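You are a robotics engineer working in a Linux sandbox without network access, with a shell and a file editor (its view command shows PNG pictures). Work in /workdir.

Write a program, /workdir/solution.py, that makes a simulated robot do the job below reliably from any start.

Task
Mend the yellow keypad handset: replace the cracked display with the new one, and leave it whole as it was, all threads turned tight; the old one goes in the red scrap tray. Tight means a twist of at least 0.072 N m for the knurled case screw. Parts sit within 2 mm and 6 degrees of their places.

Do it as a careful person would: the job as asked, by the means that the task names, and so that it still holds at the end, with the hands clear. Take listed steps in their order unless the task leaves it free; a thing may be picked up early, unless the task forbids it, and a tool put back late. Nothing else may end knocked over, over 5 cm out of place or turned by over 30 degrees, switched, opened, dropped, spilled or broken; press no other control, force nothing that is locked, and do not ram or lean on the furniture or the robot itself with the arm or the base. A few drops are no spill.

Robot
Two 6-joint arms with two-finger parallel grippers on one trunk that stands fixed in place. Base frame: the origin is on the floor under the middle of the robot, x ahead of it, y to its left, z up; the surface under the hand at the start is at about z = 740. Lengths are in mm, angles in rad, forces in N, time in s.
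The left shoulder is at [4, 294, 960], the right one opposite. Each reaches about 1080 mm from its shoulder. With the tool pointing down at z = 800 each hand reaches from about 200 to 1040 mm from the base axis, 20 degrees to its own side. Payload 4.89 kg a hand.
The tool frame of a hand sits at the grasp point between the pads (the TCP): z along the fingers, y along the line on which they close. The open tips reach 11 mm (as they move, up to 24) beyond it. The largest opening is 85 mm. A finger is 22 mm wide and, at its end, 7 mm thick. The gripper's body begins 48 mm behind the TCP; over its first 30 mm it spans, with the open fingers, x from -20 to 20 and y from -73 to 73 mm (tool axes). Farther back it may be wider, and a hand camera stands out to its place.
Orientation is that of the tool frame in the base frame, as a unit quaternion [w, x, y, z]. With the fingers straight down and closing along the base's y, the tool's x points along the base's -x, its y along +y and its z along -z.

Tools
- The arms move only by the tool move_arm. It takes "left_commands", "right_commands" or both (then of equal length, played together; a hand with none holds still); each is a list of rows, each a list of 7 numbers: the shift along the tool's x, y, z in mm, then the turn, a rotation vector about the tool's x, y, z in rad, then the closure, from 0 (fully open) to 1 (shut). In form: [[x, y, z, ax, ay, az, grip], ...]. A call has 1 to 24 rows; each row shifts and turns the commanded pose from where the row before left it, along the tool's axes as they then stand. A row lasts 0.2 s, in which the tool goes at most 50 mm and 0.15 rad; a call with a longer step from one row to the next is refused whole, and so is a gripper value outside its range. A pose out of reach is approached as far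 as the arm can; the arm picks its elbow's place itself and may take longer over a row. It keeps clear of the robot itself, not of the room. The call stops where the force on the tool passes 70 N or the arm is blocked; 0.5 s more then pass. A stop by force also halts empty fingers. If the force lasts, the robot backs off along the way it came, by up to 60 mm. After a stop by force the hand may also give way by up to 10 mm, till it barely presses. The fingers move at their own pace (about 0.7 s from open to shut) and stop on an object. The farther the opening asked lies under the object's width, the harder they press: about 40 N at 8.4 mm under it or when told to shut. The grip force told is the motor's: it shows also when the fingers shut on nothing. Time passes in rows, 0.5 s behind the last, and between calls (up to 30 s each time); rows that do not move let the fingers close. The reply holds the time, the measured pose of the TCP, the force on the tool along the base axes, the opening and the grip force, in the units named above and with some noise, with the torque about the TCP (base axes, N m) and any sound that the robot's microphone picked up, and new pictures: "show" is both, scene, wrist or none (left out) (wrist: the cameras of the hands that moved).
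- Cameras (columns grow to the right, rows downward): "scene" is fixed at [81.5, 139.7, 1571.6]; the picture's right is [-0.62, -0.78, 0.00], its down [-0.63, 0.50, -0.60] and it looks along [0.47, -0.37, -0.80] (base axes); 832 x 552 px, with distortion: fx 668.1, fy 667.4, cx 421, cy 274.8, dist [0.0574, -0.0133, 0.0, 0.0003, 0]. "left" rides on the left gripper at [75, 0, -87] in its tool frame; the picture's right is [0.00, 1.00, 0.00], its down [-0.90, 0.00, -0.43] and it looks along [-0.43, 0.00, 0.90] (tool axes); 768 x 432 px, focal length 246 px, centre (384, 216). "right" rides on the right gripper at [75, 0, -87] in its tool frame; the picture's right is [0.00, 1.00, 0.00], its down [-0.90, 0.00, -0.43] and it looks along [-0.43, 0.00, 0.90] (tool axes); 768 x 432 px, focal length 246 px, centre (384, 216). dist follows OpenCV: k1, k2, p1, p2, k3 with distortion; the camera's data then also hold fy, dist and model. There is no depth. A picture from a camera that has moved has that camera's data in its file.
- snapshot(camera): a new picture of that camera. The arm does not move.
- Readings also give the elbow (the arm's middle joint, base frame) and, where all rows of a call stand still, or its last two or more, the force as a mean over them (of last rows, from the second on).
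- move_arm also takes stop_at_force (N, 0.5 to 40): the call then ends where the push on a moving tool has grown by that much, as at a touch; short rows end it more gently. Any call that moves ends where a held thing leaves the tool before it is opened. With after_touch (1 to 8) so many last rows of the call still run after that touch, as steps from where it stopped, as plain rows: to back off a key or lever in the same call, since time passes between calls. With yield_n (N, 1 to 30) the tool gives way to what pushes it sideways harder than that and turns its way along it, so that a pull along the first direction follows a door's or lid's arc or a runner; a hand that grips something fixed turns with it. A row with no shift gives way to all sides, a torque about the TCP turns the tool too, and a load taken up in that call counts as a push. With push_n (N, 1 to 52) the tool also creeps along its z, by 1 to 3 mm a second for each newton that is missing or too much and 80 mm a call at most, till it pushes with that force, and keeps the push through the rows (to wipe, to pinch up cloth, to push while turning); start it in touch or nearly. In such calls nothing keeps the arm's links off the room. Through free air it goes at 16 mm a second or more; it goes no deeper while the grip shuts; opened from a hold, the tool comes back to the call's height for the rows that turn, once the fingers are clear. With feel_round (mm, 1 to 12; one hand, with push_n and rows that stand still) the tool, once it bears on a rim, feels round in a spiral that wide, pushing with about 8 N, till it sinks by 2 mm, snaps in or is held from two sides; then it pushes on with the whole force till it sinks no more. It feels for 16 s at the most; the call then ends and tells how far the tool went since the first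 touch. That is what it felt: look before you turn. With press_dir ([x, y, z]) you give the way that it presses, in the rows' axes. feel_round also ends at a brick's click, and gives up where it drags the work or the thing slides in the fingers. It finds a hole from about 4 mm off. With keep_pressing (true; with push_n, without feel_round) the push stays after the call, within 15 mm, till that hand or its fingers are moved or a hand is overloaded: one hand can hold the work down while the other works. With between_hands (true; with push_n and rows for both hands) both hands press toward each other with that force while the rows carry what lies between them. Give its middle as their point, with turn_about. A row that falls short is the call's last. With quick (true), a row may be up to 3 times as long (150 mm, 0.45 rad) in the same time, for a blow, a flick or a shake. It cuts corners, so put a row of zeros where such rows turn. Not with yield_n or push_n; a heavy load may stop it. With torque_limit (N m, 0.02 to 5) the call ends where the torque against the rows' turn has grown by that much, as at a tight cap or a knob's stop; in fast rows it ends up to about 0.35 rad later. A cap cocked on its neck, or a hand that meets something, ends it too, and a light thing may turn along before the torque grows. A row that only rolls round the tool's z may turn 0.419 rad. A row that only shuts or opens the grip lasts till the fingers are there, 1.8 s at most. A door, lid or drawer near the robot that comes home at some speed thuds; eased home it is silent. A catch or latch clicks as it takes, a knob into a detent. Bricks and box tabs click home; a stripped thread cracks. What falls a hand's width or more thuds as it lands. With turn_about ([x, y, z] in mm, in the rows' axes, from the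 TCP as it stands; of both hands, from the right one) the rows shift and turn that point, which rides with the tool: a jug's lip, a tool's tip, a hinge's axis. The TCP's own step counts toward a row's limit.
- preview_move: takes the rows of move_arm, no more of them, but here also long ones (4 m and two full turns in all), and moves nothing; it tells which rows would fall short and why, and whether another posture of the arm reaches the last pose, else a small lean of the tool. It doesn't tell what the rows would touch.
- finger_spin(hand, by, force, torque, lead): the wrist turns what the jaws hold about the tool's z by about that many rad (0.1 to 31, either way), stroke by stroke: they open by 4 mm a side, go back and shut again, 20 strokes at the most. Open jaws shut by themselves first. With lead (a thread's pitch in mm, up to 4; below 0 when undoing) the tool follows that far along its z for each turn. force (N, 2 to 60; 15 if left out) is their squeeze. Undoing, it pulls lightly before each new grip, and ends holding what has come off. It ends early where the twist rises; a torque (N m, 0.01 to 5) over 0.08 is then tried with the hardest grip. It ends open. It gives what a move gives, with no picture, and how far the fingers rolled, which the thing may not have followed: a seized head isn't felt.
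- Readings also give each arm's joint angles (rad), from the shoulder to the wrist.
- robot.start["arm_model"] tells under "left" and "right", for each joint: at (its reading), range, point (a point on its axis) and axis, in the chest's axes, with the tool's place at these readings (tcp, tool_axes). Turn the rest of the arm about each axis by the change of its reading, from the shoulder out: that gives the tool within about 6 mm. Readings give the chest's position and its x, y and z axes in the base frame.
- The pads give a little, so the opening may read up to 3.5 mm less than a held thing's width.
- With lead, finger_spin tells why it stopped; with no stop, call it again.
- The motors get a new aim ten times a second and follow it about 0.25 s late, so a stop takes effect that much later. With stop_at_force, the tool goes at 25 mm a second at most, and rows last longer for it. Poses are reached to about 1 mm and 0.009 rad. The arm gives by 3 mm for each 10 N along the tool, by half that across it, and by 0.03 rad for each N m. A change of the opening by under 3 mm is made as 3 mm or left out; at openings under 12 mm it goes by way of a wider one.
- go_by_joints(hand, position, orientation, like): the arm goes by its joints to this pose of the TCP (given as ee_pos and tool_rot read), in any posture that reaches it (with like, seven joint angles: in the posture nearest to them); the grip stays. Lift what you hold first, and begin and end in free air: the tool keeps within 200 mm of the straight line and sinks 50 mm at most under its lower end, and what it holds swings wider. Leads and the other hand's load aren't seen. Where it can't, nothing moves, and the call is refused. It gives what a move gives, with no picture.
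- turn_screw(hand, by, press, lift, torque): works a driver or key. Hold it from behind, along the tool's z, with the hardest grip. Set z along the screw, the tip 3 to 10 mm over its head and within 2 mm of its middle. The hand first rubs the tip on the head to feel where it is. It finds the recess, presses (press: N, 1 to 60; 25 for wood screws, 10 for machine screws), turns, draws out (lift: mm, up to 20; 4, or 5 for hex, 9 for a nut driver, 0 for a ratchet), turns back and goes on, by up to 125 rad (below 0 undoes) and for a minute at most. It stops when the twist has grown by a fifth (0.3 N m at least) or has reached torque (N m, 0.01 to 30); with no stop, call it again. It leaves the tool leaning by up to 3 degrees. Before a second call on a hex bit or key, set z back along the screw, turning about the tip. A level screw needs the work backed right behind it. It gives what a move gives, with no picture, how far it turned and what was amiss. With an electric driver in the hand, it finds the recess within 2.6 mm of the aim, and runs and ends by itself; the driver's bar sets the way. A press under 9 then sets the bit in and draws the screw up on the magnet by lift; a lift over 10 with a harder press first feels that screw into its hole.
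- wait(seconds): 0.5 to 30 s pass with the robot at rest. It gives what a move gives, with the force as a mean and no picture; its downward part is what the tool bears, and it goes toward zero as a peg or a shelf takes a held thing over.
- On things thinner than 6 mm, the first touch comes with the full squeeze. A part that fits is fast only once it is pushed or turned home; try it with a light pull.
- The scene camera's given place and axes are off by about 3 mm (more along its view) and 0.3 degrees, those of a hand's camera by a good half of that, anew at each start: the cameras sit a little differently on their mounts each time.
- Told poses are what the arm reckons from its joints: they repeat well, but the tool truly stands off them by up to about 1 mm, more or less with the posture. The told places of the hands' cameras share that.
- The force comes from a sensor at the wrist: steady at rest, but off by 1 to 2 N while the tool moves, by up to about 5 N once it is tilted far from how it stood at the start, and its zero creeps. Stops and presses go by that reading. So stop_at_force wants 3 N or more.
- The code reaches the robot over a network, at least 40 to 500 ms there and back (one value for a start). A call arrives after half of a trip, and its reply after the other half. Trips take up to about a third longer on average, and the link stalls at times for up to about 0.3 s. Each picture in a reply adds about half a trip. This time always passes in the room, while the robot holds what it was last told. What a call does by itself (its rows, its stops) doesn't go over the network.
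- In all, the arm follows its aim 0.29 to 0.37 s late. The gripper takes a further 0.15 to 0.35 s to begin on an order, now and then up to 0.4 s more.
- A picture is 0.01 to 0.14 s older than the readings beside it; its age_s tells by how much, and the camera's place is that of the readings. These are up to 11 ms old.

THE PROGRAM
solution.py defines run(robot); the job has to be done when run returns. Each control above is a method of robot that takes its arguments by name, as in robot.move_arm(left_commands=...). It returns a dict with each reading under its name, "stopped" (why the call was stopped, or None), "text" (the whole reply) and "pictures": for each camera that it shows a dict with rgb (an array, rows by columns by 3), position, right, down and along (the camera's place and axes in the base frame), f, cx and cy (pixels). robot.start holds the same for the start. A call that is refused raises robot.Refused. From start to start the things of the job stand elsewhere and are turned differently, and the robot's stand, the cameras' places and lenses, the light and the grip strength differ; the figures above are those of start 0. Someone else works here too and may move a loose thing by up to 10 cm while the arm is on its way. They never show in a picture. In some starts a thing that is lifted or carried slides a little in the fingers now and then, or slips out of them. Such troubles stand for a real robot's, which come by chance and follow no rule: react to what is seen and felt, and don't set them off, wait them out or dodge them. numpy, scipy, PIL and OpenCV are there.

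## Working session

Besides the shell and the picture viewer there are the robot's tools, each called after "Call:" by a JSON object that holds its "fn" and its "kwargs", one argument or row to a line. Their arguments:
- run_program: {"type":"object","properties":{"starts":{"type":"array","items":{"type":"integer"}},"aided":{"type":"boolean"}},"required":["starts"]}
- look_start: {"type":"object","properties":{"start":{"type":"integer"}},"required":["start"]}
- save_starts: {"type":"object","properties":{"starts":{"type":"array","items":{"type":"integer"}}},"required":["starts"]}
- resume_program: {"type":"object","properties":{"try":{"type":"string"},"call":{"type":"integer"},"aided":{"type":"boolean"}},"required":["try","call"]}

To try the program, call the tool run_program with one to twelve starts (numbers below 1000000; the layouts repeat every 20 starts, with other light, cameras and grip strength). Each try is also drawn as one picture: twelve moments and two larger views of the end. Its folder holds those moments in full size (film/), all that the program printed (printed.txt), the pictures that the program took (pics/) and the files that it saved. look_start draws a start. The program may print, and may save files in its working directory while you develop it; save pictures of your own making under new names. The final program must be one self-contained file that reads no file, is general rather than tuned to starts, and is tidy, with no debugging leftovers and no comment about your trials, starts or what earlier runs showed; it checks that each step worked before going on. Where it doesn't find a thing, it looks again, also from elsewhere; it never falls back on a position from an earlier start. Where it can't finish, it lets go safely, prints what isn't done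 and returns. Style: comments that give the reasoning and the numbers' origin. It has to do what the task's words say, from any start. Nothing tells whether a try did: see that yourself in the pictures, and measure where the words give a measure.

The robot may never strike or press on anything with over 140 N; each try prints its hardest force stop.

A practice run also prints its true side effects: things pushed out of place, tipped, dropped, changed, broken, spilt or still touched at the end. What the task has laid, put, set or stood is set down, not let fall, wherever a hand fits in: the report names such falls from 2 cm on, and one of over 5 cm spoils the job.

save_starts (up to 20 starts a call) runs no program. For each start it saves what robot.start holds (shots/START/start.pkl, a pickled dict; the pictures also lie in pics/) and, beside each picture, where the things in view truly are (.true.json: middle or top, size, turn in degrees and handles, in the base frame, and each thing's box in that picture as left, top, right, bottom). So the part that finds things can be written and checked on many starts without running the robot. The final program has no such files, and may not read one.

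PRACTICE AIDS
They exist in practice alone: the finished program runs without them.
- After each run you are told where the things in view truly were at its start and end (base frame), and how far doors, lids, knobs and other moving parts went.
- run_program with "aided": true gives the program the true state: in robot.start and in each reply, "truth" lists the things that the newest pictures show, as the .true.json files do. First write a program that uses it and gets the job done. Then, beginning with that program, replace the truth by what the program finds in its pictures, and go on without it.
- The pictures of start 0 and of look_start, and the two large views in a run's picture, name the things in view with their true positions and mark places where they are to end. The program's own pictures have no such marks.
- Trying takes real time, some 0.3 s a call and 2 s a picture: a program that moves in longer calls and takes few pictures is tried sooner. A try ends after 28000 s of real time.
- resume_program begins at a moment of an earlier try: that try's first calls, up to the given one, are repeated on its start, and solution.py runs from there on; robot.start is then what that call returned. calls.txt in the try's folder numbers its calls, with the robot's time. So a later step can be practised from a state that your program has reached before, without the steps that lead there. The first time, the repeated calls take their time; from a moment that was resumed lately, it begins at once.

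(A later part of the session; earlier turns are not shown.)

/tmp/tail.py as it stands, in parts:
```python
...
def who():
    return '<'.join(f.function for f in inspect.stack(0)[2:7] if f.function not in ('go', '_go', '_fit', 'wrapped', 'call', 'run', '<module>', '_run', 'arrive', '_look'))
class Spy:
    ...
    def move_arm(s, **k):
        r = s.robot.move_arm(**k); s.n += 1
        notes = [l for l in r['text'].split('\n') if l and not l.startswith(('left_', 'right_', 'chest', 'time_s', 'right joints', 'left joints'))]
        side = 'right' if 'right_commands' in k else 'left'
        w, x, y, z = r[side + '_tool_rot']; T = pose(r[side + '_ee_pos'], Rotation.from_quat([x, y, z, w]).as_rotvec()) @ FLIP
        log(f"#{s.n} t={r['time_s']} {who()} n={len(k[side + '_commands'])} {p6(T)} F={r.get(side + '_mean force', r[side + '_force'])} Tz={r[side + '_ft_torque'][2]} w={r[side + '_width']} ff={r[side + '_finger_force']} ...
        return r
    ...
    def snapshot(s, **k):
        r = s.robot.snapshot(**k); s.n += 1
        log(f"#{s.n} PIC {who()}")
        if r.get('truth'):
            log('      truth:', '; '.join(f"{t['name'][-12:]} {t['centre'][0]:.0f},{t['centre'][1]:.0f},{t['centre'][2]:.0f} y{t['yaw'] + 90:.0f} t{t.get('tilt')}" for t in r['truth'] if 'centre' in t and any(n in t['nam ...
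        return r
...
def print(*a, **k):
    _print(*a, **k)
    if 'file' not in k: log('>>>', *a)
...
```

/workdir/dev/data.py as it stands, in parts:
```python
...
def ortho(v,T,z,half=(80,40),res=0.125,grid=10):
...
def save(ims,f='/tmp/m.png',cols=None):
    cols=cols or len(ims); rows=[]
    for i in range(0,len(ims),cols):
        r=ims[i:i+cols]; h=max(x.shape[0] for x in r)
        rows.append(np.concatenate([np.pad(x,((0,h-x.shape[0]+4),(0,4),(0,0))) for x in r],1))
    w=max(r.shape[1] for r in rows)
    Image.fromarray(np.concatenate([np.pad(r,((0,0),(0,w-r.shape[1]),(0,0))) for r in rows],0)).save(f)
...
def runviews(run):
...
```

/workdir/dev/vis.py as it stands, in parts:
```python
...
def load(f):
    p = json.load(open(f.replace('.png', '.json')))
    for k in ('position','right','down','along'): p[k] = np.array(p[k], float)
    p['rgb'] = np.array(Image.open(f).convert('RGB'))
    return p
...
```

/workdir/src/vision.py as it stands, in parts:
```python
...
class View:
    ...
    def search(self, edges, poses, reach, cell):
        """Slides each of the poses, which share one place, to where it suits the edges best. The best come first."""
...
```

View /workdir/runs/057_start97/film.png

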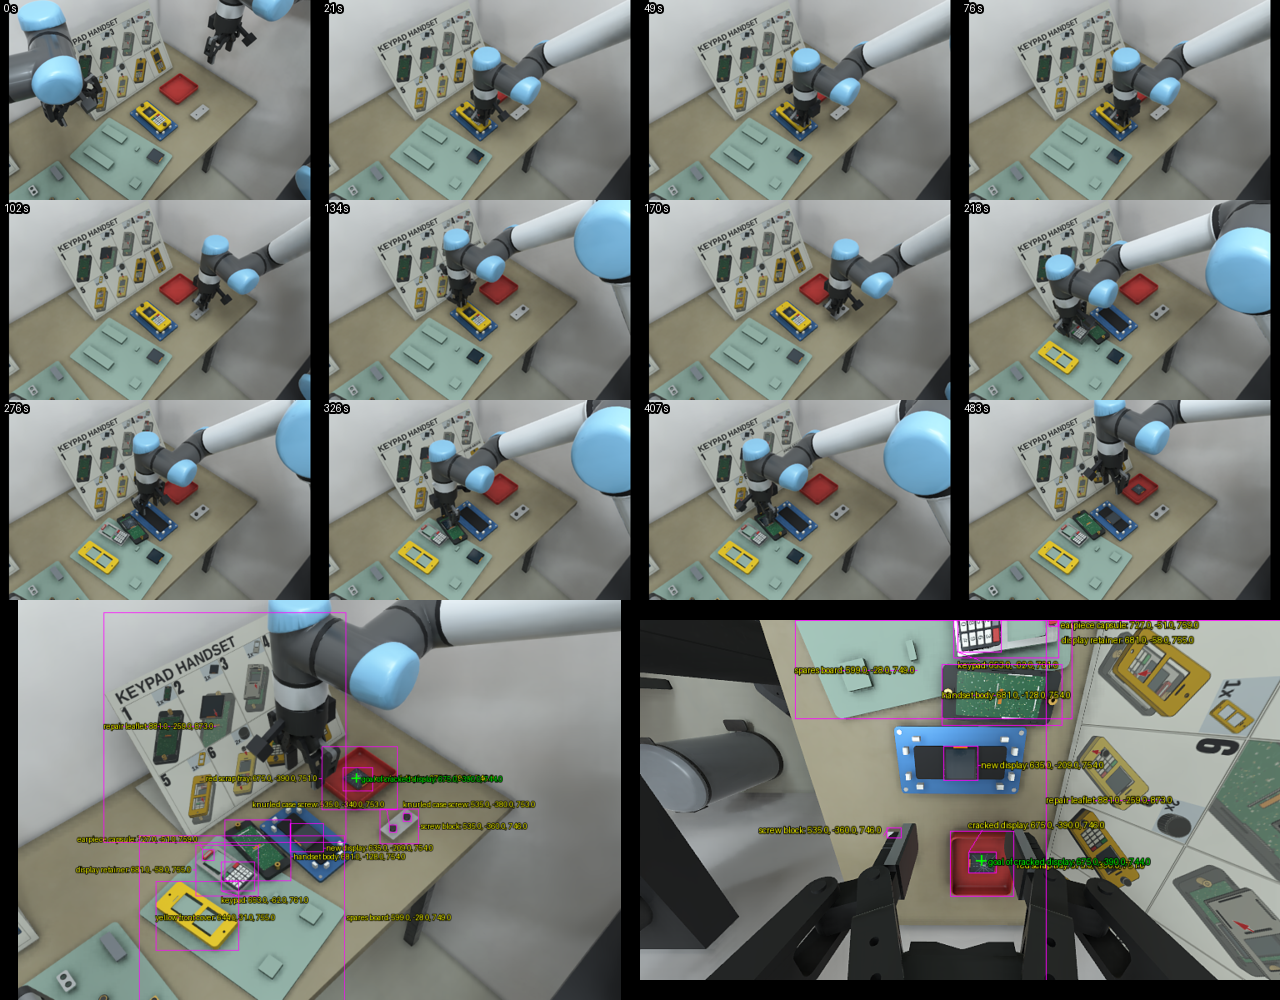

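```bash
cd /workdir; awk '/==== step 3/{f=1} f' runs/057_start97/debug.txt | sed -E 's/(new display|keypad|iece capsule|d case screw|screw block|d scrap tray|spares board)[^;]*;?//g' | cut -c1-220 | head -110
```

```text
==== step 3 at call 65
#66 t=183.7 locate<sits<move n=8 [634.90 -209.30 811.70 | -4 0 -2] F=[-0.7, 0.1, 0.7] Tz=0.02 w=69.2 ff=0.0 q7=0.134 
#67 PIC look<look<locate<sits<move
      truth:  lay retainer 635,-210,765 y0 t0;    front cover 635,-210,768 y0 t0;   cked display 655,-210,764 y0 t0; handset body 635,-210,762 y0 t0;   
      fit COVER_EDGES ['LEVEL'] [635.15 -209.78 761.69 | 0 -0 -2] q=0.98 d=[0.43 0.13 0.03 | 0 -0 -0]
      fit COVER_EDGES ['LEVEL'] [635.29 -209.78 761.74 | -0 -0 3140] q=0.58 d=[-0.14 -0.01 0.05 | -0 -0 0]
#68 t=185.4 grasp<move<open_case n=3 [635.50 -209.90 792.10 | -2 0 -4] F=[-0.1, 0.3, 0.4] Tz=0.02 w=69.2 ff=0.0 q7=0.134 
#69 t=186.7 lower<land<grasp<move n=3 [635.70 -210.10 784.50 | -2 0 -4] F=[-0.5, 0.0, 0.4] Tz=0.01 w=69.2 ff=0.1 q7=0.134 
#70 t=187.9 lower<land<grasp<move n=2 [635.50 -209.90 783.50 | -2 0 -4] F=[0.2, 0.0, 0.5] Tz=0.0 w=69.2 ff=0.3 q7=0.134 
#71 t=190.0 grasp<move<open_case n=1 [635.50 -209.90 783.70 | -2 0 -4] F=[0.05, 0.09, 0.65] Tz=0.0 w=58.0 ff=36.8 q7=0.134 
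#72 t=193.7 bring<put<move n=15 [643.80 32.50 800.70 | 8 -2 196] F=[-0.1, 0.3, 0.7] Tz=0.03 w=58.0 ff=37.1 q7=0.279 
#73 PIC look<bring<put<move<open_case
      truth:  lay retainer 635,-210,765 y0 t0;   front cover 644,32,785 y11 t1;   cked display 655,-210,764 y0 t0; 
      fit COVER_EDGES ['IN_PADS'] [643.61 32.62 778.66 | 8 -1 196] q=0.93 d=[0.12 -0.01 -0.03 | 0 1 -0]
      fit BOARD_EDGES ['LEVEL'] [598.93 -28.08 739.59 | 0 0 202] q=1.00 d=[-0.44 -0.62 -0.07 | 0 0 1]
      fit BOARD_EDGES ['LEVEL'] [598.93 -28.07 739.55 | -0 1 -2939] q=0.38 d=[0.00 -0.00 -0.04 | -0 -0 0]
#74 t=195.6 put<move<open_case n=4 [644.50 32.00 784.10 | -6 0 198] F=[-0.7, -0.3, 0.5] Tz=0.02 w=58.0 ff=36.7 q7=0.278 
#75 t=198.6 lower<put<move<open_case n=11 [644.00 31.70 771.20 | -6 0 198] F=[-0.1, -0.1, 0.9] Tz=-0.01 w=58.0 ff=37.8 q7=0.278 ['stopped in row 11 (right hand): the force on the tool changed by as much as was asked; the
#76 t=200.0 press<put<move<open_case n=3 [644.10 31.80 771.10 | -4 0 198] F=[-0.71, -0.3, 3.08] Tz=0.02 w=58.0 ff=37.7 q7=0.278 
   put cover [ 1.05 -0.42  0.4  -0.    0.   -0.  ]
#77 t=202.7 locate<sits<move n=8 [643.70 31.80 811.60 | -4 0 198] F=[-0.5, 0.3, 0.1] Tz=0.0 w=69.2 ff=0.0 q7=0.278 
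#78 PIC look<look<locate<sits<move
      truth:  lay retainer 635,-210,765 y0 t0;   front cover 644,32,755 y12 t0;   cked display 655,-210,764 y0 t0; 
      fit COVER_EDGES ['LEVEL'] [643.67 31.82 748.73 | 0 -0 200] q=1.00 d=[0.86 -0.30 0.07 | 0 -0 -2]
      fit COVER_EDGES ['LEVEL'] [643.93 31.88 748.75 | 0 0 -2941] q=0.57 d=[-0.26 -0.01 0.01 | -0 -0 0]
#79 t=206.2 locate<sits<move n=10 [635.10 -210.10 811.00 | 2 2 -2] F=[-0.3, 0.8, 0.7] Tz=-0.01 w=61.2 ff=0.0 q7=0.131 
#80 PIC look<look<locate<sits<move
      truth:  lay retainer 635,-210,765 y0 t0;    front cover 644,32,755 y12 t0;   cked display 655,-210,764 y0 t0; handset body 635,-210,762 y0 t0;   
      fit RETAINER_EDGES ['LEVEL'] [634.99 -209.89 761.69 | 0 0 -1] q=0.99 d=[0.26 0.03 0.03 | 0 0 1]
      fit RETAINER_EDGES ['LEVEL'] [634.97 -209.90 761.73 | 0 -0 3141] q=0.82 d=[0.02 0.01 0.04 | -0 -0 0]
#81 t=207.8 grasp<move<open_case n=3 [630.70 -209.70 792.20 | 0 2 -4] F=[-0.4, 0.1, 0.7] Tz=0.02 w=61.2 ff=0.0 q7=0.133 
#82 t=209.2 lower<land<grasp<move n=3 [630.80 -209.80 784.90 | 0 2 -2] F=[-0.7, 0.5, 0.8] Tz=0.01 w=61.2 ff=0.0 q7=0.133 
#83 t=210.3 lower<land<grasp<move n=2 [630.90 -209.70 783.60 | 0 2 -4] F=[-0.5, -0.1, 0.8] Tz=0.01 w=61.2 ff=0.0 q7=0.133 
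#84 t=211.5 lower<land<grasp<move n=2 [630.20 -210.30 784.80 | 0 2 -4] F=[-0.3, 0.1, 0.4] Tz=0.0 w=61.2 ff=0.1 q7=0.133 
#85 t=212.6 lower<land<grasp<move n=2 [630.30 -210.40 783.60 | 0 2 -4] F=[0.0, 0.0, 0.4] Tz=0.01 w=61.2 ff=0.1 q7=0.133 
#86 t=214.6 grasp<move<open_case n=1 [630.20 -209.90 784.30 | -2 2 -2] F=[-0.55, 0.69, 1.24] Tz=0.02 w=50.0 ff=37.3 q7=0.133 
#87 t=217.7 bring<put<move n=12 [675.80 -63.90 801.50 | 0 -8 196] F=[-0.9, -0.2, -0.3] Tz=0.01 w=50.0 ff=36.9 q7=0.138 
#88 PIC look<bring<put<move<open_case
      truth:  lay retainer 681,-63,783 y11 t1;    front cover 644,32,755 y12 t0;   cked display 676,-126,755 y-1 t5; handset body 657,-125,754 y-1 t5; 
      fit RETAINER_EDGES ['IN_PADS'] [681.06 -62.86 779.41 | 0 -9 195] q=0.87 d=[0.35 0.01 0.47 | 0 -1 -1]
      fit BOARD_EDGES ['LEVEL'] [598.92 -27.85 739.71 | 0 -0 201] q=0.61 d=[0.03 0.22 0.05 | 0 -0 -1]
      fit BOARD_EDGES ['LEVEL'] [677.04 -136.57 739.66 | -0 -0 -1368] q=0.10 d=[0.50 0.01 0.00 | 0 -0 6]
      fit BOARD_EDGES ['LEVEL'] [598.45 -27.81 739.71 | 0 1 -2940] q=0.31 d=[0.45 -0.14 -0.00 | 0 0 0]
#89 t=220.1 put<move<open_case n=4 [676.00 -63.80 780.70 | -6 -2 206] F=[-0.1, 0.2, 0.3] Tz=0.02 w=50.0 ff=36.4 q7=0.131 
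#90 t=221.8 lower<put<move<open_case n=7 [676.10 -63.90 776.90 | -6 -2 206] F=[-0.3, -0.1, 1.0] Tz=0.01 w=50.0 ff=36.6 q7=0.131 ['stopped in row 5 (right hand): the force on the tool changed by as much as was asked; the 
#91 t=223.1 press<put<move<open_case n=3 [676.20 -63.80 776.80 | -8 2 206] F=[-0.53, 0.06, 2.75] Tz=0.01 w=50.0 ff=37.0 q7=0.131 
   put retainer [ 0.73 -0.64  3.   -0.01  0.    0.  ]
#92 t=224.9 bring<put<move n=5 [675.90 -64.10 800.60 | -6 0 206] F=[-0.53, 0.17, -0.03] Tz=0.01 w=50.0 ff=36.7 q7=0.131 
#93 PIC look<bring<put<move<open_case
      truth:  lay retainer 681,-63,782 y12 t0;    front cover 644,32,755 y12 t0;   cked display 677,-129,756 y-7 t5; handset body 658,-126,754 y-7 t5; 
      fit RETAINER_EDGES ['IN_PADS'] [680.99 -63.16 778.54 | -6 -0 203] q=0.87 d=[0.01 0.00 0.08 | 0 -0 -1]
      fit BOARD_EDGES ['LEVEL'] [599.24 -27.91 739.71 | 0 -0 201] q=0.64 d=[0.30 -0.12 0.05 | 0 -0 -0]
      fit BOARD_EDGES ['LEVEL'] [677.57 -136.51 739.67 | -0 -0 -1366] q=0.09 d=[0.78 0.51 0.01 | 0 -0 0]
      fit BOARD_EDGES ['LEVEL'] [599.41 -27.73 739.71 | 0 1 -2941] q=0.29 d=[-0.20 -0.14 0.00 | -0 0 -0]
#94 t=227.2 put<move<open_case n=4 [676.10 -63.30 780.80 | -6 0 206] F=[-0.5, 0.7, 0.6] Tz=0.01 w=50.0 ff=37.0 q7=0.131 
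#95 t=229.0 lower<put<move<open_case n=7 [676.10 -63.50 777.00 | -6 0 206] F=[-0.4, 0.6, 1.1] Tz=-0.01 w=50.0 ff=36.3 q7=0.131 ['stopped in row 6 (right hand): the force on the tool changed by as much as was asked; the c
#96 t=230.4 press<put<move<open_case n=3 [676.10 -63.40 776.80 | -8 0 206] F=[-0.38, 0.38, 2.68] Tz=-0.01 w=50.0 ff=36.4 q7=0.133 
   put retainer [ 0.42 -0.1   3.08 -0.01  0.    0.  ]
#97 t=232.2 bring<put<move n=5 [675.70 -63.60 800.50 | -6 0 206] F=[-0.68, 0.37, -0.48] Tz=-0.01 w=50.0 ff=36.9 q7=0.131 
#98 PIC look<bring<put<move<open_case
      truth:  lay retainer 681,-63,782 y12 t0;    front cover 644,31,755 y12 t0;   cked display 677,-129,756 y-7 t5; handset body 658,-126,754 y-7 t5; 
      fit RETAINER_EDGES ['IN_PADS'] [680.82 -62.66 778.41 | -6 1 203] q=0.86 d=[0.02 -0.00 -0.03 | 0 1 -1]
      fit BOARD_EDGES ['LEVEL'] [598.97 -27.66 739.71 | 0 -0 201] q=0.64 d=[-0.21 0.30 0.05 | 0 -0 -0]
      fit BOARD_EDGES ['LEVEL'] [677.44 -137.52 739.66 | 0 -0 -1358] q=0.06 d=[0.64 0.08 0.00 | 0 -0 9]
      fit BOARD_EDGES ['LEVEL'] [599.16 -27.50 739.72 | 0 1 -2941] q=0.29 d=[-0.21 -0.12 0.01 | -0 0 -0]
#99 t=234.6 put<move<open_case n=4 [675.60 -63.30 780.50 | -6 -0 204] F=[-0.8, 0.6, 0.1] Tz=0.02 w=50.0 ff=36.6 q7=0.133 
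#100 t=236.3 lower<put<move<open_case n=7 [675.60 -63.30 776.90 | -6 -0 204] F=[-0.6, 0.1, 1.4] Tz=0.0 w=50.0 ff=36.7 q7=0.133 ['stopped in row 5 (right hand): the force on the tool changed by as much as was asked; the c
#101 t=237.6 press<put<move<open_case n=3 [675.60 -63.30 776.70 | -8 2 204] F=[-0.94, 0.05, 2.94] Tz=0.0 w=50.0 ff=37.1 q7=0.133 
   put retainer [ 0.18 -0.2   2.96 -0.01  0.   -0.  ]
#102 t=239.3 bring<put<move n=5 [676.20 -62.90 800.60 | -4 0 206] F=[-0.58, 0.28, 0.16] Tz=-0.01 w=50.0 ff=37.1 q7=0.133 
#103 PIC look<bring<put<move<open_case
      truth:  lay retainer 681,-62,782 y12 t0;    front cover 644,31,755 y12 t0;   cked display 677,-129,756 y-7 t5; handset body 658,-126,754 y-7 t5; 
      fit RETAINER_EDGES ['IN_PADS'] [681.30 -61.97 778.54 | -4 2 203] q=0.86 d=[-0.02 -0.05 0.02 | 0 2 -0]
      fit BOARD_EDGES ['LEVEL'] [599.32 -27.88 739.71 | 0 -0 202] q=0.65 d=[0.30 -0.28 0.05 | 0 -0 1]
      fit BOARD_EDGES ['LEVEL'] [610.57 -25.50 739.70 | 0 -0 200] q=0.62 d=[-0.36 0.24 0.04 | 0 -0 -7]
      fit BOARD_EDGES ['LEVEL'] [599.44 -27.72 739.72 | 0 1 -2940] q=0.29 d=[-0.15 -0.13 0.01 | -0 -0 -0]
#104 t=241.8 put<move<open_case n=4 [675.70 -63.10 780.30 | -4 -2 208] F=[-0.6, 0.1, 0.3] Tz=0.02 w=50.0 ff=36.8 q7=0.129 
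#105 t=243.5 lower<put<move<open_case n=7 [675.80 -63.00 776.80 | -4 -0 208] F=[-0.6, 0.5, 0.7] Tz=0.01 w=50.0 ff=36.4 q7=0.129 ['stopped in row 5 (right hand): the force on the tool changed by as much as was asked; the 
#106 t=244.8 press<put<move<open_case n=3 [675.80 -63.00 776.60 | -8 2 208] F=[-0.82, 0.4, 2.85] Tz=0.02 w=50.0 ff=37.1 q7=0.129 
   put retainer [ 0.08  0.23  2.88 -0.01  0.    0.  ]
#107 t=247.5 locate<sits<move n=8 [681.00 -62.20 811.50 | -8 2 208] F=[-0.4, 0.4, 0.5] Tz=-0.01 w=61.2 ff=0.1 q7=0.129 
#108 PIC look<look<locate<sits<move
      truth:  lay retainer 681,-63,758 y13 t8;    front cover 644,31,755 y12 t0;   cked display 677,-130,756 y-7 t5; handset body 658,-127,754 y-7 t5; 
      fit RETAINER_EDGES ['LEVEL'] [681.55 -62.79 751.71 | -0 -0 225] q=0.76 d=[0.56 -0.69 0.05 | -0 -0 23]
      fit RETAINER_EDGES ['LEVEL'] [681.56 -62.81 751.71 | -0 -0 226] q=0.73 d=[-0.76 -0.41 0.05 | -0 -0 -18]
      fit RETAINER_EDGES ['LEVEL'] [686.62 -63.36 744.67 | 0 -0 221] q=0.48 d=[0.07 -1.18 0.01 | 0 -0 -23]
      fit RETAINER_EDGES ['LEVEL'] [686.66 -63.54 743.66 | -0 0 220] q=0.50 d=[-0.37 -0.55 -0.00 | -0 0 -1]
      fit RETAINER_EDGES ['LEVEL'] [679.38 -61.65 761.66 | -0 0 221] q=0.46 d=[0.58 0.39 0.00 | -0 0 11]
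      fit RETAINER_EDGES ['LEVEL'] [683.79 -64.71 739.66 | -0 -0 233] q=0.51 d=[-0.33 0.26 -0.01 | -0 -0 12]
      fit RETAINER_EDGES ['LOOSE'] [681.10 -63.05 754.09 | -137 -10 222] q=0.97 d=[-0.50 -0.15 2.38 | -137 6 -3]
      fit RETAINER_EDGES ['LEVEL'] [681.07 -63.05 754.08 | 14 -200 -2913] q=0.82 d=[0.03 -0.00 -0.01 | 0 0 -0]
#109 t=250.3 grasp<move<open_case n=4 [675.70 -60.70 784.20 | -138 -10 227] F=[0.2, 0.1, 0.7] Tz=0.0 w=61.2 ff=0.0 q7=0.161 
#110 t=251.7 lower<land<grasp<move n=3 [675.60 -60.90 776.40 | -136 -10 227] F=[-0.4, -0.7, 0.6] Tz=0.03 w=61.2 ff=0.0 q7=0.159 
#111 t=253.7 grasp<move<open_case n=1 [675.50 -60.90 776.50 | -138 -8 225] F=[-0.05, -0.06, 0.73] Tz=0.02 w=50.0 ff=37.3 q7=0.162 
#112 t=255.9 bring<put<move n=7 [676.00 -62.90 801.50 | -4 -2 206] F=[-0.1, 0.4, -0.1] Tz=-0.01 w=50.0 ff=37.3 q7=0.131 
#113 PIC look<bring<put<move<open_case
      truth:  lay retainer 681,-62,783 y12 t1;    front cover 644,31,755 y12 t0;   cked display 677,-130,756 y-7 t5; handset body 658,-127,754 y-7 t5; 
      fit RETAINER_EDGES ['IN_PADS'] [681.17 -61.96 779.21 | -4 -4 206] q=0.89 d=[0.07 -0.05 0.32 | -0 -2 -0]
      fit BOARD_EDGES ['LEVEL'] [599.02 -27.98 739.73 | 0 -0 202] q=0.66 d=[-0.32 -0.04 0.07 | 0 -0 -0]
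      fit BOARD_EDGES ['LEVEL'] [678.18 -136.32 739.66 | -0 -0 -1365] q=0.07 d=[0.61 0.75 -0.00 | 0 -0 1]
      fit BOARD_EDGES ['LEVEL'] [599.21 -27.80 739.74 | 0 1 -2940] q=0.29 d=[-0.22 -0.14 0.01 | -0 0 -0]
#114 t=258.3 put<move<open_case n=4 [675.20 -63.70 781.20 | -4 -2 200] F=[-0.9, -0.2, 0.7] Tz=0.02 w=50.0 ff=37.3 q7=0.134 
#115 t=260.2 lower<put<move<open_case n=7 [675.30 -63.60 776.90 | -4 -0 200] F=[-0.8, 0.3, 0.7] Tz=0.0 w=50.0 ff=37.5 q7=0.136 ['stopped in row 6 (right hand): the force on the tool changed by as much as was asked; the c
#116 t=261.6 press<put<move<open_case n=3 [675.40 -63.50 776.70 | -6 2 200] F=[-0.82, 0.6, 2.5] Tz=0.0 w=50.0 ff=36.7 q7=0.136 
   put retainer [-0.08 -0.16  2.74 -0.01  0.   -0.  ]
#117 t=263.3 bring<put<move n=5 [675.10 -63.70 801.00 | -4 -2 200] F=[-0.44, 0.12, 0.01] Tz=0.0 w=50.0 ff=37.8 q7=0.134 
#118 PIC look<bring<put<move<open_case
      truth:  lay retainer 680,-63,782 y12 t1;    front cover 644,31,755 y12 t0;   cked display 677,-130,756 y-7 t5; handset body 658,-127,754 y-7 t5; 
      fit RETAINER_EDGES ['IN_PADS'] [680.28 -62.81 778.71 | -4 -1 201] q=0.86 d=[0.00 -0.01 0.00 | -0 1 1]
      fit BOARD_EDGES ['LEVEL'] [598.87 -27.81 739.71 | 0 -0 202] q=0.61 d=[-0.11 0.20 0.05 | 0 -0 -0]
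```

```bash
cd /workdir; sed -n 80,92p runs/057_start97/calls.txt | cut -c1-400; cat > solution.py <<'E'
import numpy as np
def run(robot):
    g = 1 - 41.5/85
    def show(tag):
        r = robot.move_arm(right_commands=[[0,0,0,0,0,0,g]]*3, show='wrist')
        print(tag, r['right_ee_pos'], r['right_mean force'], r['right_ft_torque'], r['right_width'],
              [(t['name'][-8:], t['centre'], t.get('tilt'), t['yaw']) for t in r['truth'] if any(n in t['name'] for n in ('retainer','body','cracked'))])
    show('start')
    for dz in (2, 2, 2, 5, 6):
        robot.move_arm(right_commands=[[0,0,-dz,0,0,0,g]], show='none')
        show(dz)
    robot.snapshot(camera='scene')
E
```

```text
80 206.4 s snapshot
81 207.8 s move_arm
82 209.2 s move_arm
83 210.3 s move_arm
84 211.5 s move_arm
85 212.6 s move_arm
86 214.6 s move_arm
87 217.7 s move_arm
88 217.9 s snapshot
89 220.1 s move_arm
90 221.8 s move_arm
91 223.1 s move_arm
92 224.9 s move_arm
```

Call:
{"fn": "resume_program", "kwargs": {
  "try": "057_start97",
  "call": 86,
  "aided": true
}}

```text
start 97: the program ran to its end; ended at 228 s after 12 calls; force stops 0; side effects: kp retainer is still touched; picture: runs/058_start97/film.png
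truly, at the start (base frame, mm): new display middle [514.0, -108.0, 754.0], turned -78.0 degrees; display retainer middle [635.0, -210.0, 765.0], turned -90.0 degrees; keypad middle [607.0, -210.0, 771.0], turned -90.0 degrees; yellow front cover middle [635.0, -210.0, 768.0], turned -90.0 degrees; knurled case screw middle [574.0, -210.0, 774.0], turned -90.0 degrees; knurled case screw middle [696.0, -210.0, 774.0], turned -90.0 degrees; cracked display middle [655.0, -210.0, 764.0], turned -90.0 degrees; red scrap tray top [675.0, -390.0, 744.0], turned -90.0 degrees; screw block middle [535.0, -360.0, 746.0], turned -90.0 degrees; spares board middle [599.0, -29.0, 749.0], turned -78.0 degrees; module bracket middle [690.0, 159.0, 754.0], turned -90.0 degrees; zoom camera middle [570.0, 159.0, 754.0], turned -90.0 degrees; red scrap tray middle [675.0, -390.0, 751.0], turned -90.0 degrees; lens ring middle [625.0, 211.0, 754.0], turned -90.0 degrees; processor shield middle [515.0, 159.0, 754.0], turned -90.0 degrees; wide camera middle [570.0, 211.0, 754.0], turned -90.0 degrees
truly, at the end (base frame, mm): new display middle [514.0, -108.0, 754.0], turned -78.0 degrees; display retainer middle [635.0, -210.0, 782.0], turned -90.0 degrees; keypad middle [607.0, -210.0, 788.0], turned -90.0 degrees; earpiece capsule middle [682.0, -210.0, 786.0], turned -90.0 degrees; yellow front cover middle [644.0, 32.0, 755.0], turned -78.0 degrees; knurled case screw middle [535.0, -380.0, 753.0], turned -36.0 degrees; knurled case screw middle [535.0, -340.0, 753.0], turned -36.0 degrees; cracked display middle [655.0, -208.0, 767.0], turned -90.0 degrees; red scrap tray top [675.0, -390.0, 744.0], turned -90.0 degrees; handset body middle [635.0, -207.0, 765.0], turned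 -90.0 degrees; screw block middle [535.0, -360.0, 746.0], turned -90.0 degrees; red scrap tray middle [675.0, -390.0, 751.0], turned -90.0 degrees; spares board middle [599.0, -29.0, 749.0], turned -78.0 degrees; repair leaflet middle [881.0, -259.0, 873.0], turned -90.0 degrees; speaker module middle [515.0, 315.0, 755.0], turned -90.0 degrees; charging port module middle [515.0, 263.0, 755.0], turned -90.0 degrees
start [630.0, -209.7, 784.4] [-0.33, 0.28, 0.61] [-0.04, -0.04, 0.0] 50.0 [('retainer', [635.0, -210.0, 766.0], 0, -90.0), (' display', [655.0, -210.0, 764.0], 0, -90.0), ('set body', [635.0, -211.0, 762.0], 0, -90.0)]
2 [630.0, -210.0, 785.6] [-0.16, -0.13, -0.46] [-0.03, -0.01, 0.0] 50.0 [('retainer', [635.0, -210.0, 767.0], 0, -90.0), (' display', [655.0, -210.0, 765.0], 2, -90.0), ('set body', [635.0, -211.0, 763.0], 2, -90.0)]
2 [630.0, -210.2, 787.5] [-0.63, -0.01, -0.2] [-0.04, -0.05, -0.01] 50.0 [('retainer', [635.0, -210.0, 769.0], 0, -90.0), (' display', [655.0, -211.0, 766.0], 4, -90.0), ('set body', [635.0, -211.0, 764.0], 4, -90.0)]
2 [630.0, -210.1, 789.2] [-0.55, -0.4, -0.29] [0.07, -0.07, -0.02] 50.0 [('retainer', [635.0, -210.0, 771.0], 0, -90.0), (' display', [655.0, -210.0, 767.0], 6, -90.0), ('set body', [635.0, -210.0, 764.0], 6, -90.0)]
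5 [630.0, -210.3, 795.1] [-0.47, 0.29, -0.75] [-0.08, -0.06, -0.04] 50.0 [('retainer', [635.0, -210.0, 776.0], 0, -90.0), (' display', [655.0, -210.0, 769.0], 12, -90.0), ('set body', [635.0, -210.0, 767.0], 12, -90.0)]
6 [630.2, -210.2, 801.1] [-0.37, -0.21, -0.12] [0.02, -0.08, -0.03] 50.0 [('retainer', [635.0, -210.0, 782.0], 0, -90.0), (' display', [655.0, -208.0, 767.0], 7, -90.0), ('set body', [635.0, -207.0, 765.0], 7, -90.0)]
```

```bash
cd /workdir; ls runs/058_start97/pics runs/058_start97/film; cd dev; python - <<'E'
from data import *
fs=sorted(glob.glob('/workdir/runs/058_start97/pics/*_right.png'))
print(fs)
ims=[cv2.resize(np.array(Image.open(f).convert('RGB'))[90:330,240:530],None,fx=1.8,fy=1.8,interpolation=cv2.INTER_CUBIC) for f in fs[-6:]]
save(ims,cols=3)
E
```

```text
runs/058_start97/film:
00_0s.png
01_16s.png
02_27s.png
03_49s.png
04_76s.png
05_91s.png
06_108s.png
07_125s.png
08_152s.png
09_180s.png
10_206s.png
11_228s.png

runs/058_start97/pics:
114_right.json
114_right.png
116_right.json
116_right.png
119_right.json
119_right.png
121_right.json
121_right.png
123_right.json
123_right.png
125_right.json
125_right.png
126_scene.json
126_scene.png
['/workdir/runs/058_start97/pics/114_right.png', '/workdir/runs/058_start97/pics/116_right.png', '/workdir/runs/058_start97/pics/119_right.png', '/workdir/runs/058_start97/pics/121_right.png', '/workdir/runs/058_start97/pics/123_right.png', '/workdir/runs/058_start97/pics/125_right.png']
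```

View /tmp/m.png

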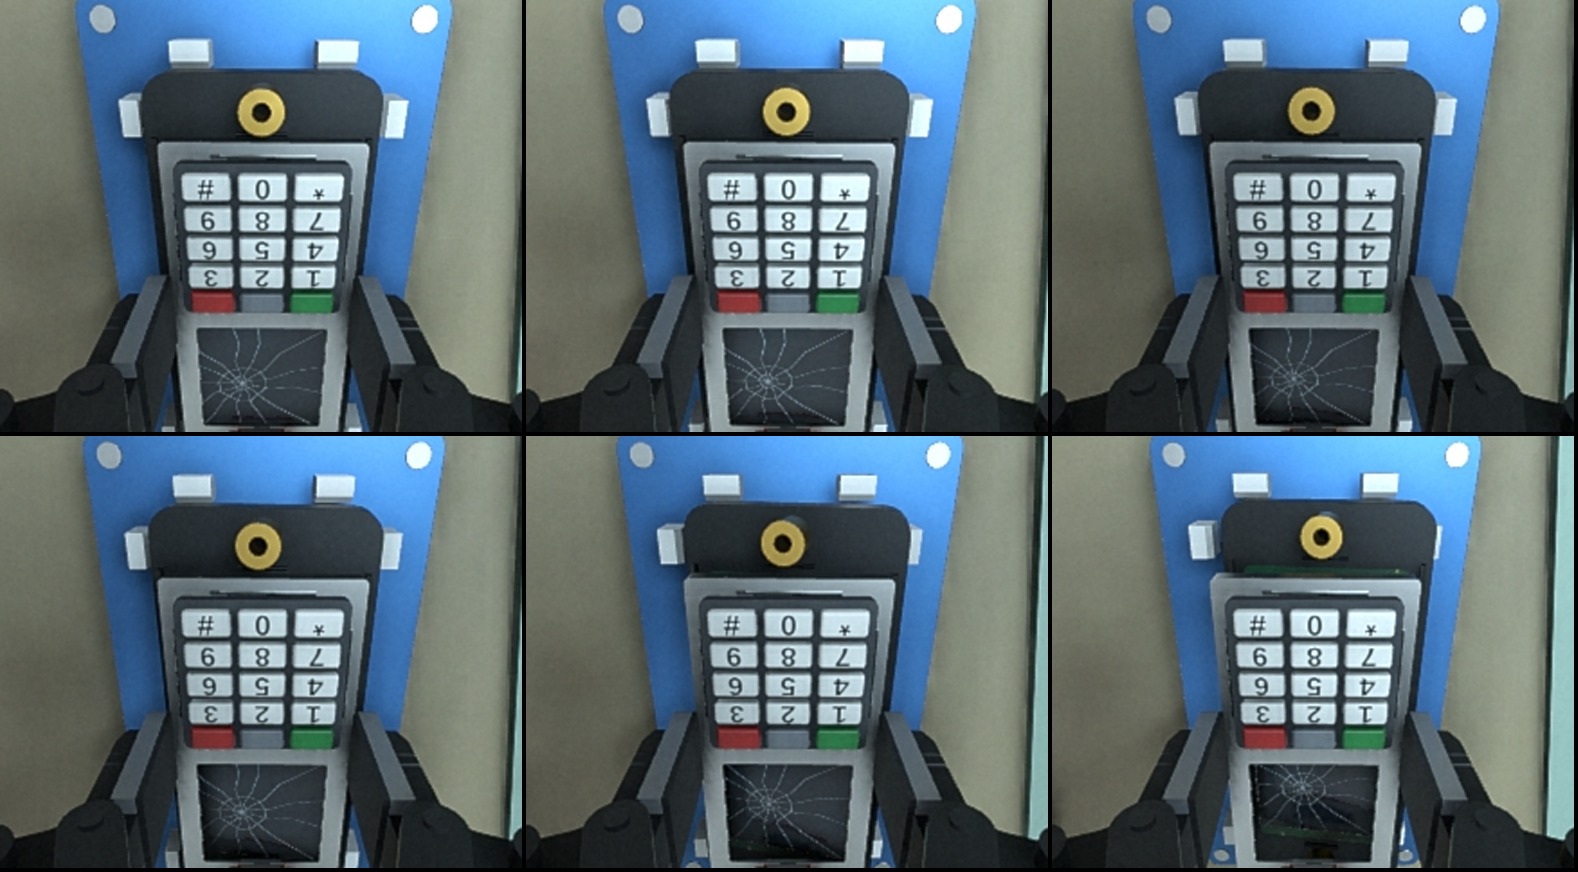

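```bash
cd /workdir/dev; python - <<'E'
from data import *
from models import *
V=runviews('057_start96')
for k in V: 
    if 80<k<135: print(k,V[k].who[:60])
import pickle
ims=[]
S=pickle.load(open(sorted(glob.glob('/workdir/runs/057_start96/state_*.pkl'),key=lambda f:int(f.split('_')[-1][:-4]))[5],'rb'))
H=S['things']['handset'][0]
ks=[k for k in V if 'cked display' in V[k].truth and 'locate' in V[k].who and 'lay retainer 5' in V[k].truth or True]
L=open('/workdir/runs/057_start96/debug.txt').read()
k4=int(re.search(r'step 4 at call (\d+)',L).group(1)); k5=int(re.search(r'step 5 at call (\d+)',L).group(1))
for k in [min(k for k in V if k>k4), min(k for k in V if k>k5 and 'bring' in V[k].who)]:
    v=V[k](); v.raw=(255*(v.raw/255.)**0.5).astype(np.uint8); ims.append(ortho(v,H,2,(72,36),0.14))
save(ims)
E
cd ..; for d in runs/05[5-7]_*/ runs/047_*/; do awk -v d=$d '/==== step 3/{f=1} /==== step 4/{f=0} f&&/fit RETAINER_EDGES ..LEVEL/&&!z{z=$6} f&&z&&/lower<land<grasp/{l=$7} f&&z&&/ w=(49|50)\./&&!p{print d, "body",z,"land",l-z-20.7,"closed",$7-z-20.7, $13,$14,$15,$17; p=1}' $d/debug.txt; done
```

```text
85 look<bring<put<move<open_case
90 look<look<locate<sits<move
92 look<look<locate<sits<move
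97 look<bring<put<move<scrap_old_display
102 look<look<locate<sits<move
104 look<look<locate<sits<move
109 look<bring<put<move<fit_new_display
114 look<look<locate<sits<move
116 look<look<locate<sits<move
121 look<bring<put<move<fit_retainer
126 look<look<locate<sits<move
128 look<look<locate<sits<move
130 look<look<locate<sits<move
132 look<look<locate<sits<move
runs/055_start76/ body 761.86 land 2.04 closed 2.24 0.22, 0.5] Tz=-0.02 ff=35.4
runs/055_start77/ body 761.82 land 1.98 closed 1.88 0.18, 0.76] Tz=-0.03 ff=31.8
runs/055_start78/ body 762.41 land 1.59 closed 1.79 -0.37, 0.62] Tz=0.03 ff=32.8
runs/055_start79/ body 761.01 land 1.89 closed 1.89 -0.61, 0.86] Tz=0.02 ff=38.0
runs/055_start81/ body 762.11 land 1.89 closed 2.09 0.41, -0.17] Tz=0.02 ff=35.0
runs/056_start82/ body 762.22 land 1.48 closed 2.18 -0.1, 0.82] Tz=0.01 ff=44.3
runs/056_start83/ body 761.25 land 2.05 closed 1.65 -0.08, 0.37] Tz=0.03 ff=33.2
runs/056_start84/ body 762.01 land 1.69 closed 1.99 -0.14, 0.31] Tz=0.02 ff=38.8
runs/056_start85/ body 761.70 land 1.4 closed 1.7 0.17, 2.38] Tz=0.0 ff=34.8
runs/057_start86/ body 761.80 land 1.8 closed 2.1 -0.18, 0.43] Tz=-0.02 ff=25.4
runs/057_start87/ body 761.55 land 1.55 closed 1.75 -0.6, -0.68] Tz=0.01 ff=27.3
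runs/057_start88/ body 761.93 land 1.77 closed 1.97 -0.07, 0.29] Tz=0.0 ff=33.9
runs/057_start89/ body 761.83 land 2.17 closed 2.27 0.24, -0.17] Tz=-0.02 ff=36.0
runs/057_start90/ body 762.62 land 1.98 closed 2.08 -0.31, -0.44] Tz=0.02 ff=34.8
runs/057_start91/ body 761.84 land 1.76 closed 2.16 0.0, 1.29] Tz=0.01 ff=41.0
runs/057_start92/ body 761.64 land 1.76 closed 1.96 0.14, 0.86] Tz=0.0 ff=37.4
runs/057_start93/ body 761.56 land 2.04 closed 2.04 0.36, -0.05] Tz=0.02 ff=40.9
runs/057_start94/ body 762.13 land 1.97 closed 2.17 -0.56, 0.52] Tz=-0.01 ff=33.7
runs/057_start95/ body 761.66 land 2.14 closed 2.04 0.27, -0.21] Tz=-0.01 ff=34.3
runs/057_start96/ body 761.72 land 1.78 closed 2.08 0.78, 1.07] Tz=0.02 ff=27.8
runs/057_start97/ body 761.69 land 1.21 closed 1.91 0.69, 1.24] Tz=0.02 ff=37.3
runs/047_start40/ body 762.11 land -782.81 closed 1.69 1.0, 0.16] Tz=0.02 ff=38.7
runs/047_start41/ body 761.73 land -782.43 closed 2.17 -0.1, 1.26] Tz=-0.02 ff=43.3
runs/047_start42/ body 761.99 land -782.69 closed 2.31 1.41, 0.32] Tz=0.02 ff=43.7
runs/047_start43/ body 761.68 land -782.38 closed 2.12 -0.06, 1.57] Tz=0.0 ff=36.2
runs/047_start44/ body 761.69 land -782.39 closed 1.71 -0.56, 0.46] Tz=0.01 ff=35.5
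runs/047_start45/ body 762.18 land -782.88 closed 2.02 -0.16, -0.25] Tz=0.0 ff=43.0
runs/047_start47/ body 761.95 land -782.65 closed 2.05 0.22, 0.81] Tz=0.01 ff=40.4
runs/047_start48/ body 762.17 land -782.87 closed 2.13 -0.22, 0.92] Tz=0.0 ff=28.3
runs/047_start49/ body 762.34 land -783.04 closed 2.16 -0.06, 0.5] Tz=0.03 ff=39.7
runs/047_start52/ body 761.89 land -782.59 closed 2.11 0.48, 0.75] Tz=-0.01 ff=37.1
runs/047_start56/ body 762.27 land -782.97 closed 1.83 0.07, 0.31] Tz=0.02 ff=39.0
```

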